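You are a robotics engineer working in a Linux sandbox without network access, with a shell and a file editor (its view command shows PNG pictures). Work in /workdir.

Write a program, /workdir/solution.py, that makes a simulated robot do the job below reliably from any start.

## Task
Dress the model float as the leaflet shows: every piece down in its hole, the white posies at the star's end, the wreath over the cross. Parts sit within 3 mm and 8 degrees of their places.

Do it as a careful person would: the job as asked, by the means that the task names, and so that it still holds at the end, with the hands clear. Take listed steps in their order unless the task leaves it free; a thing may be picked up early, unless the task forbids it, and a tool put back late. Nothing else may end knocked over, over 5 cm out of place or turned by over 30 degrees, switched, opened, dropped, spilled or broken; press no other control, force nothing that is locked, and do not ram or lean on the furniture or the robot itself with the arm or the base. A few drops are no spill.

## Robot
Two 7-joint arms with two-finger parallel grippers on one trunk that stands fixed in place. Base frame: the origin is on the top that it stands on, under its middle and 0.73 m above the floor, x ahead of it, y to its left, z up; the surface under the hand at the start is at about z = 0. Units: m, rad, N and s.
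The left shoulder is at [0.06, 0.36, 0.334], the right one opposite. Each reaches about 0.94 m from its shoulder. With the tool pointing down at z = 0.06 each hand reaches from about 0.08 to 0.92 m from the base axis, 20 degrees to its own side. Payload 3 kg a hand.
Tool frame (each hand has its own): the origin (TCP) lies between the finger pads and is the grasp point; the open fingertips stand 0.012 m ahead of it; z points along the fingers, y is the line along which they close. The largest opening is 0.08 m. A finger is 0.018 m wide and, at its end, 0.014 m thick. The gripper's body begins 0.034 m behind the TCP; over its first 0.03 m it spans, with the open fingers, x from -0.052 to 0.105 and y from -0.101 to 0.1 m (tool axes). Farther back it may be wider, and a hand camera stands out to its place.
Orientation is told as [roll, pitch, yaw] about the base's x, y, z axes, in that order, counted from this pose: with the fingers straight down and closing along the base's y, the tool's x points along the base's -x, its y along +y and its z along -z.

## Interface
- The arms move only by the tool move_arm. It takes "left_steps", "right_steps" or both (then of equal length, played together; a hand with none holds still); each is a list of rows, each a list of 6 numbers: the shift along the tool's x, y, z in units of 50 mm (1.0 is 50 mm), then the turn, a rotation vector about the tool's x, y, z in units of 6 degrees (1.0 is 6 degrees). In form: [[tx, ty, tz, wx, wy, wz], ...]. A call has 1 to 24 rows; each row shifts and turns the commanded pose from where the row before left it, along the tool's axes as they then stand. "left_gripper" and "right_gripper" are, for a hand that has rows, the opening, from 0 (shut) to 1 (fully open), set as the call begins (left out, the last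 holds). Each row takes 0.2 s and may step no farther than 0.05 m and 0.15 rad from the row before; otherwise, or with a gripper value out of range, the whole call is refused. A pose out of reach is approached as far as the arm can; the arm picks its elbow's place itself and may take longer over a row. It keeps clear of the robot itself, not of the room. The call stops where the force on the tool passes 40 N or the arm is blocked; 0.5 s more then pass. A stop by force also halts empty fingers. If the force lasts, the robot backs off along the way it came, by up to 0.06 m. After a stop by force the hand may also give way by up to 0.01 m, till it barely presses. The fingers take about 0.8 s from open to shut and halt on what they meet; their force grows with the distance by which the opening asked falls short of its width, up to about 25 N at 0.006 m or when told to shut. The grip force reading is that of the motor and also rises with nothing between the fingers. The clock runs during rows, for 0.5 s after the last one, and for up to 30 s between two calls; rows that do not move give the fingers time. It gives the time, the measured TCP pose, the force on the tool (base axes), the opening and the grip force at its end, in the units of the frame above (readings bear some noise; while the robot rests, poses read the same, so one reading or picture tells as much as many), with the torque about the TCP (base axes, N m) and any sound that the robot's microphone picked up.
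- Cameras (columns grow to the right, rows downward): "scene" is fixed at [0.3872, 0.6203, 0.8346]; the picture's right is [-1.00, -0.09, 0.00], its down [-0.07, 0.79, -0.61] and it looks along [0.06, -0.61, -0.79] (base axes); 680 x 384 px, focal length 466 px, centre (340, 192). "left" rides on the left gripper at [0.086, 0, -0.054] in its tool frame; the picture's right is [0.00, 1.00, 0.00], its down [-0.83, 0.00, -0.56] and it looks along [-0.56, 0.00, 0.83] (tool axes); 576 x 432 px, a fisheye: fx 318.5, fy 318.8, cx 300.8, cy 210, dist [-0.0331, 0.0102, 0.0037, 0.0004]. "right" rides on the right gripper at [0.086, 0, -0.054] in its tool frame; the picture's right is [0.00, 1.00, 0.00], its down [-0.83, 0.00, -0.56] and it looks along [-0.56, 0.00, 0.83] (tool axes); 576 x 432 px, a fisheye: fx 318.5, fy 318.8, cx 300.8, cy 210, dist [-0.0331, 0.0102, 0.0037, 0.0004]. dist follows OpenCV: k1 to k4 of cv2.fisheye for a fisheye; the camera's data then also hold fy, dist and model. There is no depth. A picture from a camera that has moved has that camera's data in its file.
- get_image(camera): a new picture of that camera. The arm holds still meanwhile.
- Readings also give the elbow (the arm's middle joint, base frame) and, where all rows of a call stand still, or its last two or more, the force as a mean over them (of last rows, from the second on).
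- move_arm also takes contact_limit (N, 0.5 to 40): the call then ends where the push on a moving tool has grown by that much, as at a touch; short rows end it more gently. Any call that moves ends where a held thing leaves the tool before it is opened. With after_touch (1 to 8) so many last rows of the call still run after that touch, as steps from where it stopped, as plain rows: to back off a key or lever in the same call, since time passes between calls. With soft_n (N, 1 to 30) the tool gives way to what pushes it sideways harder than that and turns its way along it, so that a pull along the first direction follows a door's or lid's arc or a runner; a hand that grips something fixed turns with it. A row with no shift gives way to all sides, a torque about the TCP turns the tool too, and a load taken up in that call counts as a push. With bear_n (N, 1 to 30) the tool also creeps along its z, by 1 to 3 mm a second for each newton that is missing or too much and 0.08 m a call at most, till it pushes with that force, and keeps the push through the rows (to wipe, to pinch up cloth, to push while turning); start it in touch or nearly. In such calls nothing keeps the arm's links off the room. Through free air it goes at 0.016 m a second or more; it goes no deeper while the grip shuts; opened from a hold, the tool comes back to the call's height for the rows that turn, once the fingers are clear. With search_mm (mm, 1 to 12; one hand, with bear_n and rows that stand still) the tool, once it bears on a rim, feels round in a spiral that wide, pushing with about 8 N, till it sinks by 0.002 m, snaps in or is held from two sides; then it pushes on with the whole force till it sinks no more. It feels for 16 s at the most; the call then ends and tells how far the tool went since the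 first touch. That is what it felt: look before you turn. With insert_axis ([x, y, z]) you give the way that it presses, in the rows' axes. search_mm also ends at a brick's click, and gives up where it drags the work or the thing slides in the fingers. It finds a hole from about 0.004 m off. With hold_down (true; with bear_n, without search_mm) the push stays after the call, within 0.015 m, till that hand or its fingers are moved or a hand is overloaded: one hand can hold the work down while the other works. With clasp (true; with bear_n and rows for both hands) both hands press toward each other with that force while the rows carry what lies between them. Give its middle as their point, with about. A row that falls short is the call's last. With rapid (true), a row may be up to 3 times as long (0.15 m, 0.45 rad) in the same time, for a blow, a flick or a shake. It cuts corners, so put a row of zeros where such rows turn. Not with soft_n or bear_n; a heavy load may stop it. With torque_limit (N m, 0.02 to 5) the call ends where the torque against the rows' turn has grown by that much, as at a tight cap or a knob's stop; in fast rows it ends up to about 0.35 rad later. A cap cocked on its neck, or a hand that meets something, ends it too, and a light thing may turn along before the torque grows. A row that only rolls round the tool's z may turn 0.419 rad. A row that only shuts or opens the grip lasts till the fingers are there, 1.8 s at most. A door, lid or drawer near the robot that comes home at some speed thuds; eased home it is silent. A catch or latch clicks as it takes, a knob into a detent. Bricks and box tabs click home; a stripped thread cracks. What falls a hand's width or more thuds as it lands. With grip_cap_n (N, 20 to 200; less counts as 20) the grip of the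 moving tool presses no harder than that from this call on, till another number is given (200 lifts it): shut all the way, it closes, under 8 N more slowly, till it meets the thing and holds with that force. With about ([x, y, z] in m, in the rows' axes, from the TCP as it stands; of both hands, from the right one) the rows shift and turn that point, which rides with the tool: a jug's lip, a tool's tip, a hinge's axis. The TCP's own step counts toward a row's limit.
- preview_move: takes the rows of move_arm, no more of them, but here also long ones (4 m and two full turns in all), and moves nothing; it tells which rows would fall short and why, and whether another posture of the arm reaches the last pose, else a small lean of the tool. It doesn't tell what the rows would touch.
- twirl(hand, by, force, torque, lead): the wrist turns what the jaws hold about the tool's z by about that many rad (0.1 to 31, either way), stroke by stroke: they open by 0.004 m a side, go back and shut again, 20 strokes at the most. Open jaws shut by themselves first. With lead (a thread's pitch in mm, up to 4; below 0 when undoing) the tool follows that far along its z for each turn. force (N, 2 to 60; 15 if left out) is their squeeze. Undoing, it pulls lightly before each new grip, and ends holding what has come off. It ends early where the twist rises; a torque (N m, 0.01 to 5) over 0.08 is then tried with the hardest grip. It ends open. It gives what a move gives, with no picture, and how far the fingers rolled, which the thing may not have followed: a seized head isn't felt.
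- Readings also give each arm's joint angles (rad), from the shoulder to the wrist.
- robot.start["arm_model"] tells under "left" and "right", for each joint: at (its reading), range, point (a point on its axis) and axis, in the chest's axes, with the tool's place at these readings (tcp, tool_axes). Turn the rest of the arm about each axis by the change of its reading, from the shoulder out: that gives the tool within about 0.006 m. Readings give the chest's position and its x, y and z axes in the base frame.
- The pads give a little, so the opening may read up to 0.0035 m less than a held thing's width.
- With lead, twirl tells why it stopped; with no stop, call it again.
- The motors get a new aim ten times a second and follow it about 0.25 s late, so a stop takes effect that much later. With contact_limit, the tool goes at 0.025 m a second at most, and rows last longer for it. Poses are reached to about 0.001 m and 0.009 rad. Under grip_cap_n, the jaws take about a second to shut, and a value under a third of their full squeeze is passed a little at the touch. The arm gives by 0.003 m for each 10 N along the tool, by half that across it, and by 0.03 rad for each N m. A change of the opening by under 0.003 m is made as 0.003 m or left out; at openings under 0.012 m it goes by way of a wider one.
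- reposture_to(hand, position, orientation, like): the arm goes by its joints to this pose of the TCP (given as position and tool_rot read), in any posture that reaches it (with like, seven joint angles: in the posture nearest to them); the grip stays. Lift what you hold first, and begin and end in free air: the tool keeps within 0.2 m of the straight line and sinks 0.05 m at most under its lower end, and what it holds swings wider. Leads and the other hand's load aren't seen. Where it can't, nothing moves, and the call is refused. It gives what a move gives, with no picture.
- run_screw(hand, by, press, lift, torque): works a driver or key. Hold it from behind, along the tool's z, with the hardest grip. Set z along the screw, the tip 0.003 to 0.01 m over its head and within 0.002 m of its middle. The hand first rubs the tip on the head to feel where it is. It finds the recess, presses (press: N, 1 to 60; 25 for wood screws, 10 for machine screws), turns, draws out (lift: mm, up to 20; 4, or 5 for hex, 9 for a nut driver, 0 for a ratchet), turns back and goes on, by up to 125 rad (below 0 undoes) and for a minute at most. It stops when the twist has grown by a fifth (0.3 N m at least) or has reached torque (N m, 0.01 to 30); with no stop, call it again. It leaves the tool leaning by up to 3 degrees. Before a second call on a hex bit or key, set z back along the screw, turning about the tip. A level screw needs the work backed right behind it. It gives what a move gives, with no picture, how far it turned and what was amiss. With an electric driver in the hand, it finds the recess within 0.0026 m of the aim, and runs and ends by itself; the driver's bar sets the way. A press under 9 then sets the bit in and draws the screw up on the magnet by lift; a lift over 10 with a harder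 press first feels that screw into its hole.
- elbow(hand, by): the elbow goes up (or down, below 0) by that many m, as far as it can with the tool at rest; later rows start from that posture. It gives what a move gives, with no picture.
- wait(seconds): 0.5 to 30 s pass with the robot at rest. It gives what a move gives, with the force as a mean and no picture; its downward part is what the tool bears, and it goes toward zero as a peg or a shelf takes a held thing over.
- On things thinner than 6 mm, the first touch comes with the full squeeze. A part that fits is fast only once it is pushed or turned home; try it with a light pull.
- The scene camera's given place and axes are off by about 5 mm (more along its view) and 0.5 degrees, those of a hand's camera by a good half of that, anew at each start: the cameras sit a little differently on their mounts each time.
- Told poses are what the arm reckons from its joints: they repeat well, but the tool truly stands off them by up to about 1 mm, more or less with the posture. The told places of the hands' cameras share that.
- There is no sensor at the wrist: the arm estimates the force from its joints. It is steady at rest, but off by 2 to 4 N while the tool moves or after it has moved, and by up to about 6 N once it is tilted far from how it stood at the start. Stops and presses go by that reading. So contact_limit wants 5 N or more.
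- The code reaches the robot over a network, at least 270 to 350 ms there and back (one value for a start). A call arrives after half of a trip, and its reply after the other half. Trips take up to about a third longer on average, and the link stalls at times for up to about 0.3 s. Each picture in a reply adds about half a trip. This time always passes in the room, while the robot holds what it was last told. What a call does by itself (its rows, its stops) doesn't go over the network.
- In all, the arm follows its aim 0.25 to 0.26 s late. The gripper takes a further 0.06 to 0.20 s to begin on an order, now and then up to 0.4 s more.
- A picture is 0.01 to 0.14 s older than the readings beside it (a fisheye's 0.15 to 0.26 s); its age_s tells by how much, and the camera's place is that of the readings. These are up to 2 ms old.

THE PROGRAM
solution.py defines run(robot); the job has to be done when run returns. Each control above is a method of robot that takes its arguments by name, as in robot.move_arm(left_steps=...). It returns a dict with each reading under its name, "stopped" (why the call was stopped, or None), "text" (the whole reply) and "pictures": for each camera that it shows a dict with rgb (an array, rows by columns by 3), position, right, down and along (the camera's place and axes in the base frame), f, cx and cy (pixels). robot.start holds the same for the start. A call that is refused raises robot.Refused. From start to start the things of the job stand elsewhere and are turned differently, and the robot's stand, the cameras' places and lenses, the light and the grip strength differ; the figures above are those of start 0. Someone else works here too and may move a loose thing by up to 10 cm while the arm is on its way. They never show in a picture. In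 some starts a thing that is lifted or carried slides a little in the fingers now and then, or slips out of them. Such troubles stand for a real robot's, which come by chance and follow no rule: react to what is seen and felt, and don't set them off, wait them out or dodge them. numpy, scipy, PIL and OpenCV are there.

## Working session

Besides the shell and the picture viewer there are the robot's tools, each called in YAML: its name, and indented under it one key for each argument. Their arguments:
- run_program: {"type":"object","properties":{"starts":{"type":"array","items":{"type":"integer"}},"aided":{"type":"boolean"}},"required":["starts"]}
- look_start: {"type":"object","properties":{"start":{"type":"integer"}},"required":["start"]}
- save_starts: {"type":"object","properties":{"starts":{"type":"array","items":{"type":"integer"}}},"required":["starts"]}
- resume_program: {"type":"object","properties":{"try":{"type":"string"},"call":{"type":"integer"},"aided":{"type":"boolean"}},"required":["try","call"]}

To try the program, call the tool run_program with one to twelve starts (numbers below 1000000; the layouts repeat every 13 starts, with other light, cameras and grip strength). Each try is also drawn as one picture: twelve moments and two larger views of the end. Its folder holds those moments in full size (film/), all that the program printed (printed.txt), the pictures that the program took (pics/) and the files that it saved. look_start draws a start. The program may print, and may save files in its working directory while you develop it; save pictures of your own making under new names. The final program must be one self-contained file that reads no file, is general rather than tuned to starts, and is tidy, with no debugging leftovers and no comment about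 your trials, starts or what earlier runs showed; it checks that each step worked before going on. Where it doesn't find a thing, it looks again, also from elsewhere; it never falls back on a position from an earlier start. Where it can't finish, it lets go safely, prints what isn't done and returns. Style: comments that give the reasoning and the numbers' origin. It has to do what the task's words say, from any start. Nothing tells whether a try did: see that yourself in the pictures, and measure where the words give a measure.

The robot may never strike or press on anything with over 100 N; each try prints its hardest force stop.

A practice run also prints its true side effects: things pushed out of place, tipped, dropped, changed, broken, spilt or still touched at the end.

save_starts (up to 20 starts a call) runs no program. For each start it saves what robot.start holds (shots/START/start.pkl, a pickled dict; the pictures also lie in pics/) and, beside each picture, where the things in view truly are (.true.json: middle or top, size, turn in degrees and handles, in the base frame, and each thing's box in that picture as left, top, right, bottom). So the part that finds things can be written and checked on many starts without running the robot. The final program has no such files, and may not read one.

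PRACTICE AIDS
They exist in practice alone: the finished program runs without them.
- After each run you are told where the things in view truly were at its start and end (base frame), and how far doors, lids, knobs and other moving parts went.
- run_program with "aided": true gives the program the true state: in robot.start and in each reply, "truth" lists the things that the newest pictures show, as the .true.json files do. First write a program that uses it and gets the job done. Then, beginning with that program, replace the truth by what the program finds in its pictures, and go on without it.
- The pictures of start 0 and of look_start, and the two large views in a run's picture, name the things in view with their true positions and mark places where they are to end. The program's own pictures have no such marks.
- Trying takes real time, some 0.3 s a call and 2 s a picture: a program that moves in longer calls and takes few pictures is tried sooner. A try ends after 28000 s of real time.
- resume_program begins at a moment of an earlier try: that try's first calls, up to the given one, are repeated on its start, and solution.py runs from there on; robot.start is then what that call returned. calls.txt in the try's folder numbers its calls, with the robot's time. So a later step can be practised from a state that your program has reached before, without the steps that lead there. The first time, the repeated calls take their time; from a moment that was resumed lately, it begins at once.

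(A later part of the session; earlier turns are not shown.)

```bash
cd /workdir && cat src/30_seeing.py src/45_clearance.py
```

```text
# ---------------------------------------------------------------- cameras

def gripper_solids(opening):
    """The hand in its tool frame (mm): the robot's data sheet, and side views of one hand by the other."""
    half = opening / MM / 2
    fingers = [box("robot", x, (s * (half + inner), s * (half + outer)), z) for s in (-1, 1)
               for x, inner, outer, z in ((9, 0, 14, (-8, 12)), (10, 4, 22, (-20, -8)), (10.5, 8, 27, (-34, -20)))]
    return fingers + [
        loft("robot", [(-34, 19, 101), (-80, 32, 103), (-108, 32, 103)]),        # palm
        box("robot", (-53, -20), 19, (-92, -48)),                                # the box on its back
        box("robot", (74, 112), 15, (-85, -46)),                                 # camera
        ("robot", np.array([(x, y, z + t) for x, z in ((28, -98), (80, -70)) for y, t in four(7, 8)], float)),  # its stalk
        lathe("robot", [(-150, 80), (-108, 80)], sides=8), lathe("robot", [(-270, 50), (-150, 50)], sides=8)]   # wrist


class View:
    """One picture with its fisheye camera."""

    def __init__(self, picture, mount, tool, opening, robot_parts=()):
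        self.rgb = np.asarray(picture["rgb"])
        axes = np.array([picture["right"], picture["down"], picture["along"]]).T
        self.told = pose(picture["position"], rot(turn_of(axes)))
        self.focal = float(picture["f"]), float(picture["fy"])
        self.middle = float(picture["cx"]), float(picture["cy"])
        self.dist = [float(k) for k in picture["dist"]]
        self.mount, self.tool, self.opening, self.robot_parts = mount, tool, opening, robot_parts
        self.white = None  # the table's colour in this camera
        self.smooth = cv2.GaussianBlur(self.rgb.astype(np.float32), (0, 0), 0.6)

    @property
    def camera(self):
        """The told pose, set right by what is known of the mount's error."""
        return self.told @ self.mount

    @property
    def eye(self):
        return self.camera[:3, 3]

    def bend(self, theta):
        t2, k = theta * theta, self.dist
        return 1 + t2 * (k[0] + t2 * (k[1] + t2 * (k[2] + t2 * k[3])))

    def project(self, points):
        camera = self.camera
        return np.stack(self.image_of(*np.moveaxis((points - camera[:3, 3]) @ camera[:3, :3], -1, 0)), -1)

    def image_of(self, x, y, z):
        """Column and row of a point given in the camera's axes."""
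        r = np.sqrt(x * x + y * y) + 1e-12
        theta = np.minimum(np.arctan2(r, z), 1.4)
        scale = theta * self.bend(theta) / r
        return x * scale * self.focal[0] + self.middle[0], y * scale * self.focal[1] + self.middle[1]

    def slopes(self, points):
        """Pixels per metre of a point's movement along each base axis: n x 2 x 3."""
        moved = self.project(points[:, None] + np.eye(3) * 1e-5)
        return np.swapaxes(moved - self.project(points)[:, None], 1, 2) / 1e-5

    def rays(self, pixels):
        m = (pixels - self.middle) / self.focal
        theta = reach = np.hypot(m[..., 0], m[..., 1]) + 1e-12
        for _ in range(4):
            theta = reach / self.bend(theta)
        local = np.concatenate([m * (np.sin(theta) / reach)[..., None], np.cos(theta)[..., None]], -1)
        return local @ self.camera[:3, :3].T

    def inside(self, pixels, border=3):
        return ((pixels > border) & (pixels < np.array(self.rgb.shape[1::-1]) - 1 - border)).all(-1)

    def behind_hand(self, rays, margin):
        """How far the rays go till they meet this camera's own fingers or palm, grown by the margin."""
        origin, rays = spot(inv(self.tool), self.eye), (rays @ self.tool[:3, :3]).astype(np.float32) + 1e-9
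        depth = np.full(len(rays), np.inf)
        for _, corners in gripper_solids(self.opening)[:6] + [box("robot", 21, 103, (-60, -35))]:
            a = (corners.min(0) * MM - margin - origin).astype(np.float32) / rays
            b = (corners.max(0) * MM + margin - origin).astype(np.float32) / rays
            enter, leave = np.minimum(a, b).max(1), np.maximum(a, b).min(1)
            depth = np.where((enter < leave) & (enter > 0), np.minimum(depth, enter), depth)
        return depth


# ---------------------------------------------------------------- fitting outlines

# How far a fit may move a thing (three shifts, three turns) that rests on a known level, and one that leans on something.
FLAT = np.array([4 * MM, 4 * MM, 1e-6, 1e-6, 1e-6, 10 * DEG])
FREE = np.array([4 * MM] * 3 + [10 * DEG] * 3)


class Thing:
    def __init__(self, kind, model, T, slack=FLAT):
        self.kind, self.model, self.T, self.slack = kind, model, T, slack

    @property
    def centre(self):
        return spot(self.T, self.model.centre)


def outline(view, model, T, others, step):
    """Points (model frame) where the picture must show an edge, and the edge's normal in the picture."""
    eye = view.eye
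    a, b, n1, n2 = np.swapaxes(model.edges, 0, 1)
    to_eye = spot(inv(T), eye) - a
    front1, front2 = (n1 * to_eye).sum(1) > 0, (n2 * to_eye).sum(1) > 0
    drawn = (front1 != front2) | (front1 & ((n1 * n2).sum(1) < 0.75))
    a, b = a[drawn], b[drawn]
    length = np.linalg.norm(view.project(carry(T, a)) - view.project(carry(T, b)), axis=1)
    count = np.where(length > 0.7, np.ceil(np.minimum(length, 600) / step), 0).astype(int)
    edge = np.repeat(np.arange(len(a)), count)
    share = (np.arange(len(edge)) - np.repeat(np.cumsum(count) - count, count) + 0.5) / count[edge]
    points = a[edge] + (b - a)[edge] * share[:, None]
    pixels = view.project(carry(T, points))
    along = unit(view.project(carry(T, points + unit(b - a)[edge] * 1e-4)) - pixels)
    keep = view.inside(pixels, 5)
    points, pixels, normals = points[keep], pixels[keep], along[keep, ::-1] * (1, -1)
    # An edge shows where the two sides of it differ and nothing lies in front of it.
    reach = np.linalg.norm(carry(T, points) - eye, axis=1)
    rays = view.rays(np.vstack([pixels - 0.6 * normals, pixels + 0.6 * normals]))
    depth, material = (v.reshape(2, -1) for v in model.cast(T, eye, rays))
    far = np.minimum(depth, 9)
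    keep = (material[0] != material[1]) | (np.abs(far[0] - far[1]) > 5 * MM)
    keep &= (far.max(0) > 0.99 * reach - MM) & (far.min(0) < 1.01 * reach + MM)
    normals = normals * np.where(far[0] <= far[1], 1, -1)[:, None]
    points, pixels, normals, reach = points[keep], pixels[keep], normals[keep], reach[keep]
    rays = view.rays(np.vstack([pixels - 2 * normals, pixels + 2 * normals]))
    cover = view.behind_hand(rays, 1.2 * MM)
    for other in [*others, *view.robot_parts]:
        cover = np.minimum(cover, other.model.cast(other.T, eye, rays)[0] + 3 * MM)
    keep = cover.reshape(2, -1).min(0) > reach
    cell = np.unique(np.floor(pixels[keep] / (0.6 * step)), axis=0, return_index=True)[1]
    return points[keep][cell], normals[keep][cell]


def find_edges(view, pixels, normals, spread):
    """The offset along each normal to the likeliest colour step, and how clear that step is (0 to 1)."""
    offsets = np.arange(-2 * spread - 2.5, 2 * spread + 2.6, 0.5)
    along = normals[:, ::-1] * (1, -1)
    line = pixels[:, None] + normals[:, None] * offsets[:, None]
    colour = sum(cv2.remap(view.smooth, (line + side * along[:, None]).astype(np.float32), None, cv2.INTER_CUBIC,
                           borderMode=cv2.BORDER_REPLICATE) for side in (-1, 0, 1)) / 3
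    step = np.linalg.norm(colour[:, 2:] - colour[:, :-2], axis=2)
    before, here, after = step[:, :-2], step[:, 1:-1], step[:, 2:]
    # A step of 10 grey levels a pixel stands well over the grain; stronger ones aren't better.
    clear = here ** 2 / (here ** 2 + 10.0 ** 2)
    merit = clear * here ** 0.3 * np.exp(-0.5 * (offsets[2:-2] / spread) ** 2) * ((here >= before) & (here > after))
    at = np.arange(len(pixels)), merit.argmax(1)
    peak = 0.25 * (after - before)[at] / np.maximum((2 * here - before - after)[at], 1e-6)
    return offsets[2:-2][at[1]] + np.clip(peak, -0.25, 0.25), clear[at] * (merit[at] > 0)


def edge_equations(view, points, normals, spread):
    """For outline points in the base frame: pixel misses, their weights, and their slopes with a shift."""
    miss, clear = find_edges(view, view.project(points), normals, spread)
    slope = np.einsum("ni,nij->nj", normals, view.slopes(points))
    # Errors along one outline go together, so a view counts as some 40 points of half a pixel.
    return miss, clear * min(1.0, 40 / len(points)) / 0.5 ** 2, slope


def solve_robustly(rows, miss, weight, prior, offset, spread):
    """The step that best removes the misses, with far-off ones discounted, and its covariance."""
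    step = np.zeros(len(prior))
    for scale in (2.0, 1.0, 0.6, 0.6):
        w = weight / (1 + ((miss - rows @ step) / (scale * spread)) ** 2) ** 2
        information = rows.T @ (rows * w[:, None]) + np.diag(prior ** -2.0)
        step = np.linalg.solve(information, rows.T @ (w * miss) - offset / prior ** 2)
    return step, np.linalg.inv(information)


class Fit:
    """The pose at which a model's outline best matches the views.

    The model may leave T by about `slack`: three shifts and three turns in `frame`.
    `support` is the share of the outline that lies on an edge in the pictures.
    """

    def __init__(self, model, T, views, slack, frame=None, others=(), spreads=(4, 2, 1.2, 1)):
        frame = pose(spot(T, model.centre)) if frame is None else frame
        slack, moved = np.asarray(slack, float), np.zeros(6)
        self.T, self.support, self.count, self.covariance = T, 0.0, 0, np.diag(slack ** 2)
        step = 3 if model.radius < 0.1 else 7
        for spread in spreads:
            parts = []
            for view in views:
                points, normals = outline(view, model, self.T, others, step)
                if len(points) >= 8:
                    points = carry(self.T, points)
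                    miss, weight, slope = edge_equations(view, points, normals, spread)
                    lever = np.cross(points - spot(frame, moved[:3]), slope)
                    parts.append((np.hstack([slope @ frame[:3, :3], lever @ frame[:3, :3]]), miss, weight,
                                  weight / weight.max(initial=1e-9)))
            if not parts:
                self.support, self.count = 0.0, 0
                return
            rows, miss, weight, clear = (np.concatenate(part) for part in zip(*parts))
            change, self.covariance = solve_robustly(rows, miss, weight, slack, moved, spread)
            moved = moved + change
            self.T = frame @ pose(moved[:3], rot(moved[3:])) @ inv(frame) @ T
            self.support = float(np.mean(clear * np.exp(-0.5 * (miss - rows @ change) ** 2)))
            self.count, self.moved = len(miss), moved


def calibrate(thing, views, mount, others=()):
    """Find a camera's mount error (changed in place) together with the pose of a thing on the table."""
    prior = np.array([4 * MM] * 3 + [0.5 * DEG] * 3 + [0.1, 0.1, 0.3])
    for spread in (6, 4, 3, 2, 1.5, 1, 1):
        parts = []
        for view in views:
            points, normals = outline(view, thing.model, thing.T, others, 5)
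            if len(points) >= 30:
                points, axes = carry(thing.T, points), view.camera[:3, :3]
                miss, weight, slope = edge_equations(view, points, normals, spread)
                yaw = np.cross(points - thing.T[:3, 3], slope)[:, 2:]
                parts.append((np.hstack([-slope @ axes, -np.cross(points - view.eye, slope) @ axes, slope[:, :2], yaw]),
                              miss, weight * 4))
        rows, miss, weight = (np.concatenate(part) for part in zip(*parts))
        offset = np.r_[mount[:3, 3], turn_of(mount[:3, :3]), 0, 0, 0]
        change, covariance = solve_robustly(rows, miss, weight, prior, offset, spread)
        mount[:] = mount @ pose(change[:3], rot(change[3:6]))
        thing.T = pose(thing.T[:3, 3] + (*change[6:8], 0), rot(UP * change[8]) @ thing.T[:3, :3])
    return np.sqrt(np.diag(covariance))


# ---------------------------------------------------------------- keeping clear

class Heights:
    """The height of everything over a square of the table.

    A hand that is clear of it can come straight down, and go straight up again.
    """

    def __init__(self, things, middle, half, cell):
        self.corner, self.cell, self.grown = np.asarray(middle[:2]) - half, cell, {}
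        self.map = np.zeros((int(2 * half / cell),) * 2, np.float32)
        for thing in things:
            corners = (carry(thing.T, thing.model.corners)[:, :2] - self.corner) / cell
            low, high = (np.clip(v, 0, len(self.map)).astype(int) for v in (corners.min(0), corners.max(0) + 2))
            cells = np.mgrid[low[0]:high[0], low[1]:high[1]].reshape(2, -1).T
            for part in np.array_split(cells, 1 + len(cells) * len(thing.model.planes) // 1000000):
                at = tuple(part.T)
                self.map[at] = np.maximum(self.map[at], thing.model.tops(thing.T, self.corner + part * cell))

    def room(self, points, margin):
        """How high the points stand over all that lies within the margin of them sideways."""
        reach = int(round(margin / self.cell))
        if reach not in self.grown:
            x, y = np.mgrid[-reach:reach + 1, -reach:reach + 1]
            self.grown[reach] = cv2.dilate(self.map, (np.hypot(x, y) <= reach + 0.3).astype(np.uint8))
        cells = np.clip((points[..., :2] - self.corner) / self.cell + 0.5, 0, len(self.map) - 1).astype(np.int32)
        return points[..., 2] - self.grown[reach][cells[..., 0], cells[..., 1]]


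def spread_over(solid, spacing):
    """Points on a convex solid's edges and faces, about `spacing` mm apart."""
    hull, points = ConvexHull(solid[1]), []
    for a, b, c in hull.points[hull.simplices]:
        n = int(max(np.linalg.norm(b - a), np.linalg.norm(c - a), np.linalg.norm(c - b)) / spacing * 2) + 1
        i, j = np.triu_indices(n + 1)
        points.append(a + np.outer(i, b - a) / n + np.outer(n - j, c - a) / n)
    points = np.vstack(points)
    points = points[np.argsort(-np.linalg.norm(points - hull.points.mean(0), axis=1))]
    return points[np.unique(np.floor(points / spacing + 0.5), axis=0, return_index=True)[1]] * MM


# Points on the hand: close together near the fingertips, wider apart farther back.
FINGER = np.vstack([spread_over(solid, 3) for solid in gripper_solids(0)[3:6]])
BODY = np.vstack([spread_over(solid, spacing) for solid, spacing in zip(gripper_solids(0)[6:], (6, 5, 6, 5, 16, 25))])
BODY = BODY[(BODY[:, 2] > -70 * MM) | (np.arange(len(BODY)) % 3 == 0)]
ROUGH_HAND = np.vstack([spread_over(solid, 22) for solid in gripper_solids(OPEN)])
OPEN_HAND = Model(gripper_solids(OPEN), spacing=None)
MARGINS = np.array([1, 2, 3, 4.5, 6, 9]) * MM


def fingers(opening):
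    side = FINGER + (0, opening / 2, 0)
    return np.vstack([side, side * (1, -1, 1)])


def clearance(heights, tools, opening):
    """For each tool pose, the widest of MARGINS that the hand keeps from everything, or 0.

    Fingertips may come within a millimetre of what is under them: heights are the best known sizes.
    """
    kept, alive = np.zeros(len(tools)), np.arange(len(tools))
    for points in (BODY[::9], fingers(opening)[::5]):
        alive = alive[heights.room(carry(tools[alive], points), MARGINS[0]).min(1) > 0]
    for part in np.array_split(alive, 1 + len(alive) // 100):
        body, tips = (carry(tools[part], points).astype(np.float32) for points in (BODY, fingers(opening)))
        for margin in MARGINS:
            clear = heights.room(body, margin).min(1) > min(margin, 6 * MM)
            clear &= heights.room(tips, margin).min(1) > MM
            part, body, tips = part[clear], body[clear], tips[clear]
            kept[part] = margin
    return kept
```

```bash
cd /workdir && cat src/47_finding.py src/48_scene.py
```

```text
# ---------------------------------------------------------------- finding things by colour and shape

TINT_LOW, TINT_STEP, TINT_COUNT = np.array([-0.2, -1.8, -2.6]), np.array([0.015, 0.025, 0.2]), (114, 96, 18)
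HALF_SIZE = np.stack(np.meshgrid(np.arange(288), np.arange(216)), -1).reshape(-1, 2) * 2.0


def likelihoods():
    """For each material and each tint, the logarithm of that tint's likelihood."""
    tint = np.indices(TINT_COUNT, np.float32).reshape(3, -1).T * np.float32(TINT_STEP) + np.float32(TINT_LOW)
    table = {}
    for name, (*mean, s_red, s_blue, s_light, red_blue, red_light, blue_light) in COLOURS.items():
        red, blue, light = (tint - np.float32(mean)).T
        far = (((red - red_blue * blue - red_light * light) / s_red) ** 2
               + ((blue - blue_light * light) / s_blue) ** 2 + (light / s_light) ** 2)
        # Student's t with 6 degrees of freedom: its tails take in glints and deep shade.
        table[name] = 0.07 / (s_red * s_blue * s_light) * (1 + far / 6) ** -4.5
    table["anything"] = np.mean(list(table.values()), axis=0)
    table["skirt"] = np.maximum(table["skirt"], table["band"] / 2)  # it has a gilt fringe
    table["walnut"] = np.maximum(table["walnut"], table["hole"])  # in shade it is black
    for metal in ("gold", "silver"):
        table[metal] = np.maximum(table[metal], 5 * (tint[:, 2] > 0.35))  # glints
    table["paper"] = table["robot"] = np.maximum(table["white"], table["anything"])
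    # The floor of 0.05 lets a pixel that fits nothing, as on an edge, count for nothing.
    return np.log(np.array([table[name] for name in MATERIAL]) + 0.05).astype(np.float32)


LIKELIHOOD = likelihoods()


def tints(view, white):
    light = np.log(view.smooth[::2, ::2].reshape(-1, 3) * (150 / white) + 8)  # the 8 tames the grain in the dark
    return np.stack([light[:, 0] - light[:, 1], light[:, 2] - light[:, 1], light.mean(1) - np.log(158)], 1)


def table_colour(views):
    """The table is the least red of the large surfaces; its colour takes the camera's cast out."""
    rgb = np.vstack([view.smooth[::6, ::6].reshape(-1, 3) for view in views])
    rgb = rgb[rgb.min(1) > 40]
    hue = np.log(rgb[:, [0, 2]] / rgb[:, [1]])
    alike = hue[:, 0] < np.percentile(hue[:, 0], 15)
    for _ in range(3):
        alike = np.linalg.norm(hue - np.median(hue[alike], axis=0), axis=1) < 0.04
    return np.exp(np.insert(np.median(hue[alike], axis=0), 1, 0)) * np.median(rgb[alike, 1])


class Backdrop:
    """A view at half size, with how far off and how likely each pixel is by the things known so far."""

    def __init__(self, view, table=None, things=()):
        self.view, self.rays = view, view.rays(HALF_SIZE).astype(np.float32)
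        steps = np.clip((tints(view, view.white) - TINT_LOW) / TINT_STEP + 0.5, 0, np.array(TINT_COUNT) - 1)
        self.tint = np.ravel_multi_index(steps.astype(int).T, TINT_COUNT).astype(np.int32)
        self.depth = view.eye[2] / np.maximum(-self.rays[:, 2], 0.05)
        self.known = LIKELIHOOD[MATERIAL["anything"], self.tint]
        if table is not None:
            on_table = table.holds(view.eye + self.rays * self.depth[:, None], 0.015)
            beyond = np.max([LIKELIHOOD[MATERIAL[name], self.tint] for name in ("table", "floor", "robot")], axis=0)
            self.known = np.where(on_table, LIKELIHOOD[MATERIAL["table"], self.tint], beyond)
        self.depth = np.minimum(self.depth, view.behind_hand(self.rays, 1.5 * MM))
        self.depth[np.linalg.norm(HALF_SIZE - view.middle, axis=1) > 325] = 0  # outside the lens's circle
        for thing in [*view.robot_parts, *things]:
            self.paint(thing)

    def paint(self, thing):
        depth, material = thing.model.cast(thing.T, self.view.eye, self.rays)
        front = depth < self.depth
        self.depth[front], self.known[front] = depth[front], LIKELIHOOD[material[front], self.tint[front]]

    def with_things(self, things):
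        more = copy.copy(self)
        more.depth, more.known = self.depth.copy(), self.known.copy()
        for thing in things:
            more.paint(thing)
        return more

    def gain(self, x, y, z, materials, behind):
        """For points in the camera's axes: by how much their materials explain the picture better, and if they show."""
        column, row = (np.rint(v / 2).astype(np.int32) for v in self.view.image_of(x, y, z))
        pixel = np.clip(row, 0, 215) * 288 + np.clip(column, 0, 287)
        shows = (pixel == row * 288 + column) & (column < 288) & (np.sqrt(x * x + y * y + z * z) < self.depth[pixel] + behind)
        return np.clip(LIKELIHOOD[materials, self.tint[pixel]] - self.known[pixel], -3, 3) * shows, shows

    def gain_at(self, points, materials, behind):
        return self.gain(*carry(inv(self.view.camera), points).T, materials, behind)


def judge(backdrops, model, poses, every=1):
    """For each pose: the gain summed over the solid angle that shows, its mean, and how many whole views that is."""
    total, area, views = np.zeros((3, len(poses)))
    for backdrop in backdrops:
        T = (inv(backdrop.view.camera) @ poses).astype(np.float32)
        shown = model.shown[((spot(inv(T), (0, 0, 0)) - model.centre) @ SIDES.T).argmax(1), ::every]
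        points = T[:, :3, :3] @ model.skin[::every].T.astype(np.float32) + T[:, :3, 3:]
        gain, shows = backdrop.gain(*np.swapaxes(points, 0, 1), model.skin_materials[::every], 3 * MM)
        shown = shown / (points * points).sum(1)
        total += (gain * shown).sum(1)
        area += (shows * shown).sum(1)
        views += (shows * shown).sum(1) / shown.sum(1)
    return total, total / np.maximum(area, 1e-9), views


def distinct(poses, totals, count, turns):
    """The best of the poses that differ by 40 degrees or 4 cm, for a thing that has so many like turns about its axis."""
    chosen, totals = [], totals.copy()
    while len(chosen) < count and np.isfinite(totals).any():
        chosen.append(poses[totals.argmax()])
        change = inv(chosen[-1]) @ poses
        spin = np.angle(np.exp(1j * turns * np.arctan2(change[:, 1, 0], change[:, 0, 0]))) / max(turns, 1)
        totals[(change[:, 2, 2] > np.cos(40 * DEG)) & (np.abs(spin) < 40 * DEG)
               & (np.linalg.norm(change[:, :3, 3], axis=1) < 0.04)] = -np.inf
    return np.array(chosen)


def climb(backdrops, model, poses, spreads, rounds, every=1):
    """Better each pose by ever smaller random changes (three shifts, three turns). Gives the poses and their totals."""
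    for shrink in 0.72 ** np.arange(rounds):
        change = RANDOM.normal(size=(20, len(poses), 6)) * spreads * shrink
        change[0] = 0
        centres = spot(poses, model.centre)
        tries = pose(centres + change[..., :3], rot(change[..., 3:].reshape(-1, 3)).reshape(20, -1, 3, 3)) @ shifted(poses, -centres)
        totals = judge(backdrops, model, tries.reshape(-1, 4, 4), every)[0].reshape(20, -1)
        poses = tries[totals.argmax(0), np.arange(len(poses))]
    return poses, totals.max(0)


def facing(backdrops, point, count):
    """The views that show a point largest."""
    seeing = [b for b in backdrops if b.view.inside(b.view.project(point), -20)]
    return sorted(seeing, key=lambda b: np.linalg.norm(b.view.eye - point))[:count]


class Table:
    """The table top's outline: the convex hull of the largest patch that has its colour in the views."""

    def __init__(self, backdrops):
        cells = np.moveaxis(np.mgrid[-0.3:1.1:0.01, -0.9:0.9:0.01, 0:1], 0, -1)[:, :, 0]
        gain = sum(b.gain_at(cells.reshape(-1, 3), MATERIAL["table"], MM)[0] for b in backdrops)
        green = cv2.morphologyEx((gain.reshape(cells.shape[:2]) > 1).astype(np.uint8), cv2.MORPH_OPEN, np.ones((2, 2)))
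        _, patches, sizes, _ = cv2.connectedComponentsWithStats(cv2.dilate(green, np.ones((9, 9))))
        largest = (patches == 1 + sizes[1:, cv2.CC_STAT_AREA].argmax()) & (green > 0)
        self.sides = ConvexHull(cells[largest][:, :2]).equations

    def holds(self, points, margin=0.0):
        return (points[..., :2] @ self.sides[:, :2].T + self.sides[:, 2]).max(-1) < -margin


def find_fixture(backdrops, kind, model):
    """The best place for a large thing that stands flat on the table, anywhere in front of the robot."""
    x, y, yaw = np.mgrid[0.1:0.85:0.05, -0.5:0.51:0.05, 0:360:24].reshape(3, -1)
    poses = pose(np.stack([x, y, 0 * x], 1), rot(np.outer(yaw * DEG, UP)))
    totals = np.concatenate([judge(backdrops, model, part, every=10)[0] for part in np.array_split(poses, 4)])
    for count, spread, every in ((16, 0.025, 8), (5, 0.025, 5), (2, 0.012, 2), (1, 0.005, 1)):
        poses, totals = climb(backdrops, model, distinct(poses, totals, count, 1), spread * np.array([1, 1, 0, 0, 0, 7]), 5, every)
    T = poses[totals.argmax()]
    return Thing(kind, model, T) if judge(backdrops, model, T[None])[1][0] > 1 else None


# The materials that give pieces away.
TELLTALES = {"red": ["mound"], "pink": ["pink posy"], "wax": ["taper"], "silver": ["lantern"], "amber": ["lantern"],
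             "white": ["white posy", "cross"], "gold": ["candlestick", "knocker"], "yellow": ["wreath"]}


def unexplained(backdrops, material, allowed):
    """Places where the views agree on a material that the known things don't account for."""
    index, cell, points = MATERIAL[material], 6 * MM, [np.zeros((0, 3))]
    for b in backdrops:
        odd = (LIKELIHOOD[index, b.tint] - b.known > 2.5).astype(np.uint8).reshape(216, 288)
        odd = np.flatnonzero(cv2.erode(odd, np.ones((2, 2))).ravel() * (b.depth > 0.1) * (b.rays[:, 2] < -0.3))
        odd = odd[::1 + len(odd) // 400]
        back = np.arange(0.004, 0.13, cell) / -b.rays[odd, 2:]
        points.append((b.view.eye + b.rays[odd, None] * (b.depth[odd, None] - back)[..., None]).reshape(-1, 3))
    cells = np.round(np.vstack(points) / cell)
    points = cells[np.unique(cells @ (1e8, 1e4, 1), return_index=True)[1]] * cell
    points = points[allowed(points)]
    gain, views = np.sum([b.gain_at(points, index, 0) for b in backdrops], axis=0)
    merit, seeds = gain / (views + 1), []
    while merit.max(initial=0) > 1.1 and len(seeds) < 8:
        seeds.append(points[merit.argmax()])
        merit[np.linalg.norm(points - seeds[-1], axis=1) < 0.025] = 0
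    return seeds


def guesses_around(backdrops, kind, material, seed, level):
    """Good poses of a piece that have this material at the seed: at rest on the level under it, and of any turn."""
    model, n = MODELS[kind], 400
    skin = model.skin[model.skin_materials == MATERIAL[material]]
    anchors = pose(skin[RANDOM.integers(len(skin), size=n)])
    rests = model.rests[RANDOM.integers(0 if level > 0 else 1, len(model.rests), n)]
    rests = pose(UP * level, rot(np.outer(RANDOM.uniform(-np.pi, np.pi, n), UP))) @ rests
    rests = shifted(rests, (seed - (rests @ anchors)[:, :3, 3]) * (1, 1, 0))
    free = pose(seed, Rotation.from_quat(RANDOM.normal(size=(n, 4))).as_matrix()) @ inv(anchors)
    guesses = []
    for poses, slack, count, rounds in ((rests, FLAT, 10 if TURNS[kind] else 4, 5), (free, FREE, 4, 8)):
        poses = distinct(poses, judge(backdrops, model, poses, every=2)[0], count, TURNS[kind])
        poses, totals = climb(backdrops, model, poses, slack * 1.5, rounds, every=2)
        guesses += [Thing(kind, model, T, slack) for T in distinct(poses, totals, count, TURNS[kind])]
    return guesses

# ---------------------------------------------------------------- what lies where

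class Place:
    """Where a piece is to end, in the float's frame, and the place of the piece that carries it."""

    def __init__(self, kind, xy, z, on=None):
        self.kind, self.T, self.on = kind, pose(np.array([*xy, z]) * MM), on


def leaflet_order():
    mound = Place("mound", (0, 0), TIER)
    sticks = [Place("candlestick", xy, TIER) for xy in STICK_HOLES]
    cross = Place("cross", (0, 0), TIER + 28.5, on=mound)
    return [mound, Place("knocker", SLOT, DECK), *sticks,
            *(Place("white posy" if y < 0 else "pink posy", (x, y), DECK) for x, y in POSY_HOLES),
            *(Place("lantern", xy, DECK) for xy in LANTERN_HOLES),
            *(Place("taper", xy, TIER + 41, on=stick) for xy, stick in zip(STICK_HOLES, sticks)),
            cross, Place("wreath", (0, 0), TIER + 28.5 + 92, on=cross)]


PLACES = leaflet_order()


def overlap(piece, thing):
    """How deep a piece, but for its pin, reaches into another thing."""
    body = piece.model.skin[piece.model.skin[:, 2] > 0]
    return -thing.model.distance(carry(inv(thing.T) @ piece.T, body)).min()


class Scene:
    """Everything on the table, as last seen."""

    def __init__(self):
        self.table, self.float, self.boards, self.leaflet = None, None, [], None
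        self.stand = Thing("stand", STAND, np.eye(4))
        self.loose, self.seated = [], {}

    @property
    def fixtures(self):
        return [thing for thing in (self.stand, self.float, self.leaflet, *self.boards) if thing]

    @property
    def things(self):
        return [*self.fixtures, *self.seated.values(), *self.loose]

    def around(self, thing, reach=0.12):
        """The other things that could hide a part of this one."""
        return [other for other in self.things if other is not thing
                and np.linalg.norm(other.centre - thing.centre) < other.model.radius + thing.model.radius + reach]

    def missing(self, kind):
        return sum(place.kind == kind for place in PLACES) - sum(thing.kind == kind for thing in self.things)

    def could_hold_piece(self, points):
        free = self.table.holds(points, 5 * MM) & (points[:, 2] > 0)
        for thing in self.fixtures:
            free &= thing.model.distance(carry(inv(thing.T), points)) > (0 if thing.kind in ("float", "board") else 0.012)
        return free

    def level(self, xy):
        """The height of the face under a place."""
        return max([0.0] + [thing.model.tops(thing.T, xy[None, :2])[0] for thing in (self.float, *self.boards)])

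    def fit(self, thing, views, **options):
        fit = Fit(thing.model, thing.T, views, thing.slack, others=self.around(thing), **options)
        thing.T, thing.support = fit.T, fit.support
        return fit

    def possible(self, guess):
        """Whether a piece can lie so: on the table, and not sunk in anything."""
        return (self.could_hold_piece(guess.centre[None])[0] and carry(guess.T, guess.model.corners)[:, 2].min() > -6 * MM
                and all(overlap(guess, other) < 5 * MM for other in self.around(guess, 0)))

    def rate(self, guess, backdrops):
        """How well a guess at a piece matches in colour and outline once it is fitted."""
        self.fit(guess, [b.view for b in backdrops])
        total, mean, views = np.ravel(judge(backdrops, guess.model, guess.T[None]))
        guess.score = mean, guess.support*10
        # With three more freedoms a leaning pose always matches a little better.
        return (mean > 1 and views > 1.2 and self.possible(guess)) * total * guess.support * (1 if guess.slack is FLAT else 0.85)

    def find_pieces(self, backdrops, near=None):
        """Add the missing pieces that the views show: those in the boards' holes first, then those anywhere."""
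        def allowed(points):
            return self.could_hold_piece(points) & (near is None or np.linalg.norm((points - near)[:, :2], axis=1) < 0.2)

        guesses = []
        for board, hole in itertools.product(self.boards, BOARD_HOLES):
            T = board.T @ pose(np.array([*hole, BOARD_TOP]) * MM)
            if seeing := facing(backdrops, T[:3, 3], 5):
                guesses += [(Thing(kind, model, T), seeing) for kind, model in MODELS.items()]
        self.accept(guesses, backdrops, 1.5, 0.5)
        for least in (1.7, 1.0):
            guesses = []
            for material, kinds in TELLTALES.items():
                kinds = [kind for kind in kinds if self.missing(kind) > 0]
                for seed in unexplained(backdrops, material, allowed) if kinds else []:
                    seeing = facing(backdrops, seed, 5)
                    guesses += [(guess, seeing) for kind in kinds
                                for guess in guesses_around(seeing, kind, material, seed, self.level(seed)) if self.possible(guess)]
            self.accept(guesses, backdrops, least, 0.33)

    def accept(self, guesses, backdrops, least_gain, least_support):
        """Take the clearest guess against its rivals, let it explain its pixels away, and go on with the next."""
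        while guesses := self.ranked(guesses, least_gain):
            leader, seeing = guesses[0]
            rivals = [guess for guess, _ in guesses if np.linalg.norm(guess.centre - leader.centre) < 0.025]
            guesses = [pair for pair in guesses if pair[0] not in rivals]
            best, best_rate = None, 0
            for count, guess in enumerate(rivals[:30]):
                # A true pose has over 0.6 of its outline on edges as a rule; a false one that has the right colours, 0.4.
                if count >= 4 and best and best.support > 0.6:
                    break
                rate = self.rate(guess, seeing)
                if rate > best_rate and guess.support > least_support:
                    best, best_rate = guess, rate
            if best:
                self.loose.append(best)
                for backdrop in backdrops:
                    backdrop.paint(best)

    def ranked(self, guesses, least):
        """The guesses that are still open and explain enough, the best first and each only once."""
        scored, kept = [], []
        for guess, seeing in guesses:
            if self.missing(guess.kind) > 0 and all(np.linalg.norm(guess.centre - p.centre) > 0.012 for p in self.loose):
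                total, mean, _ = np.ravel(judge(seeing, guess.model, guess.T[None]))
                if mean > least:
                    scored.append((total / len(seeing) * (1 if guess.slack is FLAT else 0.8), guess, seeing))
        for _, guess, seeing in sorted(scored, key=lambda entry: -entry[0]):
            if not any(guess.kind == other.kind and guess.slack is other.slack and guess.T[:3, 2] @ other.T[:3, 2] > 0.97
                       and np.linalg.norm(guess.centre - other.centre) < 3 * MM
                       and not (TURNS[guess.kind] and abs(guess.T[:3, 0] @ other.T[:3, 0]) < 0.97) for other, _ in kept):
                kept.append((guess, seeing))
        return kept
```

```bash
cd /workdir && cat src/50_arms.py src/60_plans.py
```

```text
# ---------------------------------------------------------------- arms

class Trouble(Exception):
    """A step didn't go as planned; the message says how."""


class Arm:
    """One arm with its hand and camera. Both arms share `readings`, the newest reply."""

    # An elbow-up posture with the wrist in the middle of its range, and how much each joint is drawn to it.
    REST = np.array([0, 0, 0, 2.1, 0, 1.1, -0.785])
    PULL = np.array([0.1, 0.2, 0.5, 0.2, 0.5, 0.3, 0.0])

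    def __init__(self, robot, side, readings):
        self.robot, self.side, self.readings = robot, side, readings
        self.sign = 1 if side == "left" else -1
        model = robot.start["arm_model"][side]
        chest = pose(readings["chest position"], np.array(readings["chest axes"]).T)
        self.at, self.range = np.array(model["at"]), np.array(model["range"])
        self.points, self.axes = carry(chest, np.array(model["point"])), unit(np.array(model["axis"]) @ chest[:3, :3].T)
        self.tool_at = chest @ pose(model["tcp"], rot(turn_of(np.array(model["tool_axes"]).T)))
        self.aim = self.tool      # rows count from the commanded pose, not from the measured one
        self.mount = np.eye(4)    # the error of the camera's told place
        self.white = None         # the table's colour in this camera
        self.load = None          # the piece in the fingers, posed in the tool frame
        self.other = None

    def reading(self, name):
        return np.array(self.readings[f"{self.side}_{name}"])

    @property
    def tool(self):
        return pose(self.reading("position"), Rotation.from_euler("xyz", self.reading("tool_rot")).as_matrix() @ FINGERS_DOWN)

    @property
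    def joints(self):
        return self.reading("joint angles")

    @property
    def width(self):
        return float(self.reading("width"))

    def forward(self, q):
        """For n postures: the tool's poses, and the points and directions of the joints' axes."""
        R, t, points, axes = np.eye(3), np.zeros((len(q), 3)), [], []
        for point, axis, change in zip(self.points, self.axes, (q - self.at).T[:, :, None, None]):
            points.append(R @ point + t)
            axes.append(R @ axis + 0 * t)
            cross = np.cross(np.eye(3), axis)
            R = R @ (np.eye(3) + np.sin(change) * cross + (1 - np.cos(change)) * (cross @ cross))
            t = points[-1] - R @ point
        return pose(t, R) @ self.tool_at, np.stack(points, 1), np.stack(axes, 1)

    def solve(self, tools, near=None, rounds=30):
        """Postures for these tool poses, and how far each stays from a joint's end (below 0: out of reach)."""
        if near is None:
            q = np.tile(self.REST, (len(tools), 1))
            out = spot(tools, (0, 0, -0.2)) - self.points[0]
            q[:, 0] = np.arctan2(out[:, 1], out[:, 0]) * np.sign(self.axes[0, 2])
            q[:, 6] += self.twist(self.forward(q)[0], tools)
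        else:
            q = np.array(np.broadcast_to(near, (len(tools), 7)))
        low, high = self.range[:, 0] + 0.05, self.range[:, 1] - 0.05
        for left in range(rounds, -1, -1):
            now, points, axes = self.forward(q)
            # A radian counts as 0.3 m; the damping keeps the steps small near a stretched or folded arm.
            miss = np.hstack([tools[:, :3, 3] - now[:, :3, 3], 0.3 * turn_of(tools[:, :3, :3] @ np.swapaxes(now[:, :3, :3], 1, 2))])
            if left == 0:
                break
            slopes = np.concatenate([np.cross(axes, now[:, None, :3, 3] - points), 0.3 * axes], 2)
            drift = (self.REST - q) * self.PULL * (0.3 if left > 6 else 0)
            wanted = miss - np.einsum("nij,ni->nj", slopes, drift)
            step = drift + (slopes @ np.linalg.solve(np.swapaxes(slopes, 1, 2) @ slopes + 5e-4 * np.eye(6), wanted[..., None]))[..., 0]
            q = q + step / np.maximum(1, np.abs(step).max(1) / 0.4)[:, None]
            q[:, :6] = np.clip(q[:, :6], low[:6], high[:6])
        if near is None:
            q[:, 6] = (q[:, 6] - self.REST[6] + np.pi) % (2 * np.pi) - np.pi + self.REST[6]
        spare = np.minimum(q - self.range[:, 0], self.range[:, 1] - q).min(1)
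        return q, np.where(np.linalg.norm(miss, axis=1) < 1.5 * MM, spare, -1.0)

    def twist(self, now, tools):
        """The last joint's turn that best brings the tool's x axis round to where it is wanted."""
        x = np.einsum("nij,ni->nj", swing(now[:, :3, 2], tools[:, :3, 2]) @ now[:, :3, :3], tools[:, :3, 0])
        return np.arctan2(x[:, 1], x[:, 0]) * np.sign(self.axes[6] @ self.tool_at[:3, 2])

    def balls(self, q):
        """Centres of balls, 0.075 m in radius, that cover the arm from its upper link to the wrist."""
        tools, points, _ = self.forward(q)
        chain = [points[:, 2], points[:, 3], points[:, 4], spot(tools, (0, 0, -0.22))]
        return np.stack([a + (b - a) * share for a, b, count in zip(chain, chain[1:], (1, 7, 2))
                         for share in np.arange(count) / count], 1)

    def order(self, control, **arguments):
        try:
            self.readings.update(getattr(self.robot, control)(**arguments))
        except self.robot.Refused as refusal:
            raise Trouble(f"the {self.side} arm's order was refused: {refusal}")
        return self.readings["stopped"]

    def rows(self, goals, step):
        """Rows that lead the commanded pose through the goals, each with the pose that it ends at."""
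        rows, at = [], self.aim
        for goal in goals:
            whole, start = inv(at) @ goal, at
            count = int(max(np.linalg.norm(whole[:3, 3]) / step, np.linalg.norm(turn_of(whole[:3, :3])) / 0.14)) + 1
            for k in range(1, count + 1):
                end = between(start, goal, k / count)
                change, at = inv(at) @ end, end
                rows.append((np.r_[change[:3, 3] / (50 * MM), turn_of(change[:3, :3]) / (6 * DEG)].tolist(), end))
        return rows

    def follow(self, goals, step=0.045, opening=None, **options):
        """Move straight from goal to goal. Gives why the arm was stopped, or None."""
        rows = self.rows(goals, step)
        if opening is not None:
            options[self.side + "_gripper"] = float(np.clip(opening / OPEN, 0, 1))
        for first in range(0, len(rows), 24):
            part = rows[first:first + 24]
            stopped = self.order("move_arm", **{self.side + "_steps": [row for row, _ in part]}, **options)
            self.aim = part[-1][1]
            if stopped or not self.is_at(self.aim, 4 * MM):
                self.aim = self.tool
                return stopped or "it fell short of its aim"
        return None

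    def is_at(self, goal, within):
        miss = inv(goal) @ self.tool
        return np.linalg.norm(miss[:3, 3]) < within and np.linalg.norm(turn_of(miss[:3, :3])) < within / 0.12

    def corrected(self, goal):
        """The aim that brings the tool to the goal, if it lags as it does now."""
        return goal @ inv(self.tool) @ self.aim

    def grip(self, opening):
        self.follow([self.aim], opening=opening)

    def look(self):
        view = View(self.robot.get_image(camera=self.side)["pictures"][self.side], self.mount, self.tool, self.width)
        return view

# ---------------------------------------------------------------- paths

def arm_is_clear(arm, q, heights):
    """For n postures: whether the arm's links keep off the things on the table and the trunk's post."""
    return heights.room(arm.balls(q), 0.07).min(1) > 0.06


def gap_between(arm, q, other_q):
    """For n postures of both arms: the least distance between them, roughly."""
    tools, others = arm.forward(q)[0], arm.other.forward(other_q)[0]
    mine, theirs = arm.balls(q), arm.other.balls(other_q)
    gaps = [np.linalg.norm(mine[:, :, None] - theirs[:, None], axis=-1).min((1, 2)) - 0.15,
            OPEN_HAND.distance(carry(inv(others), mine)).min(1) - 0.075,
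            OPEN_HAND.distance(carry(inv(tools), theirs)).min(1) - 0.075,
            OPEN_HAND.distance(carry(inv(others) @ tools, ROUGH_HAND[::3])).min(1)]
    return np.min(gaps, axis=0)


def bulk(load):
    """Points on the hand and on what it holds, in the tool frame."""
    return ROUGH_HAND if load is None else np.vstack([ROUGH_HAND, carry(load.T, load.model.cloud[::5])])


def find_path(arm, goal, heights):
    """Tool poses that lead to the goal: straight up, across at the lowest safe height, straight down.

    The way across is that of the joints turning evenly, so the arm can follow it.
    """
    start, points = arm.aim, bulk(arm.load)
    levels = min(start[2, 3], goal[2, 3]) + np.array([0, 0.03, 0.06, 0.1, 0.14, 0.18, 0.23, 0.28, 0.34])
    ups, downs = (shifted(T, np.outer(np.maximum(levels - T[2, 3], 0), UP)) for T in (start, goal))
    q_ups, spare_up = arm.solve(ups, near=arm.joints, rounds=6)
    q_downs, spare_down = arm.solve(downs, near=arm.solve(goal[None])[0], rounds=12)
    for bend in (0, 1):
        for k in np.flatnonzero((spare_up > 0) & (spare_down > 0)):
            # If the even way is barred, try one that swings out through the arm's home.
            middle = (q_ups[k] + q_downs[k]) / 2
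            middle[:6] += bend * (arm.solve(home(arm)[None])[0][0] - middle)[:6]
            count = int(np.abs(q_ups[k] - middle).max() / 0.1) + 2
            q = np.vstack([np.linspace(q_ups[k], middle, count), np.linspace(middle, q_downs[k], count)[1:]])
            tools = arm.forward(q)[0]
            if (heights.room(carry(tools, points), 0.025).min() > 0.015 and arm_is_clear(arm, q, heights).all()
                    and gap_between(arm, q, arm.other.joints[None]).min() > 0.02):
                return [ups[k], *tools[1:-1], downs[k], goal]
    return None


def home(arm):
    """Where an arm waits: high on its own side, out of the other's way."""
    return pose((0.4, 0.52 * arm.sign, 0.38), FINGERS_DOWN)


# ---------------------------------------------------------------- grips

class Site:
    """A place for the pads: the TCP's height on the piece's axis, the width there, and the way the fingers close.

    `across` is "x" or "y" of the piece, "round" for any way round the axis, or "z" for end to end.
    """

    def __init__(self, role, height, width, across):
        self.role, self.height, self.width, self.across = role, height * MM, width * MM, across


# A piece can be pushed home by its "head". From its "foot" the other hand can take its head.
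# Held by any other site, it can at least be laid down where there is more room.
SITES = {
    "mound": [Site("head", 14, 53, "round")],
    "knocker": [Site("head", 23, 12, "y"), Site("foot", -2, 42, "x"), Site("other", 8.5, 41, "z")],
    "candlestick": [Site("head", 31, 18, "round"), Site("foot", 1.5, 23.5, "round"), Site("other", 14, 52, "z")],
    "white posy": [Site("head", 45, 29, "round"), Site("foot", 17, 22.5, "round"), Site("other", 24, 72, "z")],
    "lantern": [Site("head", 50, 26.5, "round"), Site("foot", 23, 24, "round"), Site("foot", 1.5, 23.5, "round")],
    "taper": [Site("head", 34, 12, "round"), Site("foot", 0, 12, "round")],
    "cross": [Site("head", 106, 13, "x"), Site("head", 100, 12, "y"), Site("foot", 15, 12, "x")],
    "wreath": [Site("head", 14, 40, "round")],
}
SITES["pink posy"] = SITES["white posy"]
FINGER_GAP = 3.5 * MM  # on each side of a piece; its place is known to a millimetre or so


def grips_at(kind, site, turn_step, pitches):
    """Tool poses in the piece's frame. At pitch 0 the fingers point along the axis, from the head to the pin."""
    if site.across == "z":
        frames = [rot(UP * a) @ rot((s * np.pi / 2, 0, 0)) for a in np.arange(0, 360, turn_step) * DEG for s in (-1, 1)]
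        pitches = [0]
    else:
        turns = {"round": np.arange(0, 360, turn_step), "y": (0, 180), "x": (90, 270)}[site.across]
        frames = [rot(UP * a * DEG) @ FINGERS_DOWN for a in turns]
    pitched = pose((0, 0, site.height), np.array(frames)[None] @ rot(np.outer(pitches, (0, DEG, 0)))[:, None])
    # The piece must not touch the palm, nor the fingers while they stand open.
    hand = Model(gripper_solids(min(site.width + 2 * FINGER_GAP, OPEN)), spacing=None)
    fits = hand.distance(carry(inv(pitched[:, 0]), MODELS[kind].cloud)).min(1) > 1.5 * MM
    return pitched[fits].reshape(-1, 4, 4)


def ahead(T, by):
    """The pose moved along the fingers."""
    return T @ pose(np.multiply.outer(by, UP))


def plan_handover(giver, load, width, heights):
    """Poses for both hands at which the other one can take the load by its head."""
    taker = giver.other
    site = SITES[load.kind][0]
    grips = load.T @ grips_at(load.kind, site, 15, [0, -12, 12])
    hand = Model(gripper_solids(width + 2 * FINGER_GAP), spacing=None)
    points = np.vstack([fingers(site.width + 2 * FINGER_GAP)[::4], BODY[::4]])
    gaps = np.min([hand.distance(carry(ahead(grips, -back), points)).min(1) for back in (0, 0.03, 0.06)], axis=0)
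    grips = grips[gaps >= min(gaps.max(), 6 * MM) - 0.1 * MM]
    if gaps.max() < 3 * MM:
        return []
    # Draw places between the arms, with the piece's head leaning to the taker.
    n = 500
    lean = rot(UP * (taker.sign * np.pi / 2 + RANDOM.uniform(-1.6, 1.6, (n, 1)))) @ rot(np.outer(RANDOM.uniform(0, 1, n), (0, 1, 0)))
    pieces = pose(RANDOM.uniform((0.36, -0.1, 0.2), (0.56, 0.1, 0.36), (n, 3)), lean @ rot(UP * RANDOM.uniform(-np.pi, np.pi, (n, 1))))
    gives = pieces @ inv(load.T)
    gives = gives[(gives[:, 2, 2] < 0) & (gives[:, 1, 2] * taker.sign > 0.2)]
    gives = np.repeat(gives, 4, axis=0)
    takes = gives @ grips[RANDOM.integers(len(grips), size=len(gives))]
    low = np.minimum(heights.room(carry(gives, bulk(load)), 0.025).min(1), heights.room(carry(takes, ROUGH_HAND), 0.025).min(1))
    gives, takes = gives[low > 0.03], takes[low > 0.03]
    (q_give, spare_give), (q_take, spare_take) = giver.solve(gives), taker.solve(takes)
    spare = np.min([spare_give, spare_take, giver.solve(ahead(gives, -0.08), q_give, 6)[1],
                    taker.solve(ahead(takes, -0.1), q_take, 6)[1]], axis=0)
    links = np.linalg.norm(giver.balls(q_give)[:, :, None] - taker.balls(q_take)[:, None], axis=-1).min((1, 2))
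    good = (spare > 0.15) & (links > 0.22) & arm_is_clear(giver, q_give, heights) & arm_is_clear(taker, q_take, heights)
    strain = ((q_give - giver.REST) ** 2 + (q_take - taker.REST) ** 2) @ (giver.PULL + 0.03)
    merit = np.minimum(spare, 0.5) - 0.2 * strain - takes[:, 2, 3]
    return [(gives[k], takes[k]) for k in np.argsort(-merit) if good[k]][:6]


def reachable(arm, tools, heights):
    """How far the joints stay from their ends, at the poses and 8 cm above them; below 0 where the arm can't be."""
    q, spare = arm.solve(tools)
    spare = np.minimum(spare, arm.solve(raised(tools, 0.08), q, 8)[1])
    apart = gap_between(arm, q, arm.other.solve(home(arm.other)[None])[0]) > 0.03
    return np.where(arm_is_clear(arm, q, heights) & apart, spare, -1.0), q


def plan_place(arm, load, width, goal, near, wide):
    """The best tool pose that puts the load at the goal or turned alike, or None. `near` is a fine map of that spot."""
    count = TURNS[load.kind] or 36
    tools = goal @ pose((0, 0, 0), rot(np.outer(np.arange(count) * 2 * np.pi / count, UP))) @ inv(load.T)
    margin = clearance(near, tools, width + 2 * FINGER_GAP)
    spare, q = reachable(arm, tools, wide)
    merit = 200 * np.minimum(margin, 6 * MM) + 2 * np.minimum(spare, 0.5) - 0.2 * np.abs(q[:, 6] - arm.joints[6])
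    good = (margin >= 2 * MM) & (spare > 0.12)
    return tools[np.argmax(np.where(good, merit, -np.inf))] if good.any() else None


class Pick:
    """A way to take a piece: with which arm, at which site and tool pose, and how good a way it is."""

    def __init__(self, piece, arm, site, tool, margin, merit):
        self.piece, self.arm, self.site, self.tool, self.margin, self.merit = piece, arm, site, tool, margin, merit
        self.opening = site.width + 2 * FINGER_GAP
        self.load = Thing(piece.kind, piece.model, inv(tool) @ piece.T)


PITCHES = {"head": [0, -10, 10, -20, 20, -30, 30], "foot": [s * p for p in range(60, 136, 15) for s in (-1, 1)], "other": [0]}
RUN_IN = 0.025  # the last stretch to a piece goes along the fingers


def list_picks(piece, others, arms, wide):
    """All ways to take the piece that keep clear of the others, the best first."""
    without, within = Heights(others, piece.centre, 0.24, MM), Heights([piece], piece.centre, 0.1, MM)
    picks = []
    for rank, site in enumerate(SITES[piece.kind]):
        opening = site.width + 2 * FINGER_GAP
        tools = piece.T @ grips_at(piece.kind, site, 7.5, PITCHES[site.role])
        tools = tools[tools[:, 2, 2] < -np.cos(50 * DEG)]
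        # A low piece is taken a little above its axis, so that the fingertips stay off what it lies on.
        short = 1.6 * MM - without.room(carry(tools, fingers(opening)[::3]), 0).min(1, initial=1)
        tools = ahead(tools, np.maximum(short, 0) / tools[:, 2, 2])[short < 6 * MM]
        margin = np.minimum(clearance(without, tools, opening), clearance(without, ahead(tools, -RUN_IN), opening))
        margin *= within.room(carry(ahead(tools, -RUN_IN), fingers(opening)[::3]), MM).min(1, initial=1) > 0
        tools, margin = tools[margin >= 2 * MM], margin[margin >= 2 * MM]
        pitch = angle(tools[:, :3, 2], -piece.T[:3, 2])
        # The camera should see the piece from its head, and the pads hold best along or across their grooves.
        merit = (300 * np.minimum(margin, 4.5 * MM) + 50 * margin - 2 * angle(tools[:, :3, 2], -UP) - 0.3 * rank
                 - 2 * np.abs(np.sin(2 * pitch)) - {"head": 0, "foot": 2, "other": 5}[site.role])
        for arm in arms if len(tools) else []:
            spare, q = reachable(arm, tools, wide)
            ease = 2 * np.minimum(spare, 0.4) - 0.1 * np.abs(q[:, 6] - arm.joints[6]) + arm.sign * piece.centre[1]
            picks += [Pick(piece, arm, site, tools[k], margin[k], merit[k] + ease[k]) for k in np.flatnonzero(spare > 0.12)]
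    return sorted(picks, key=lambda pick: -pick.merit)
```

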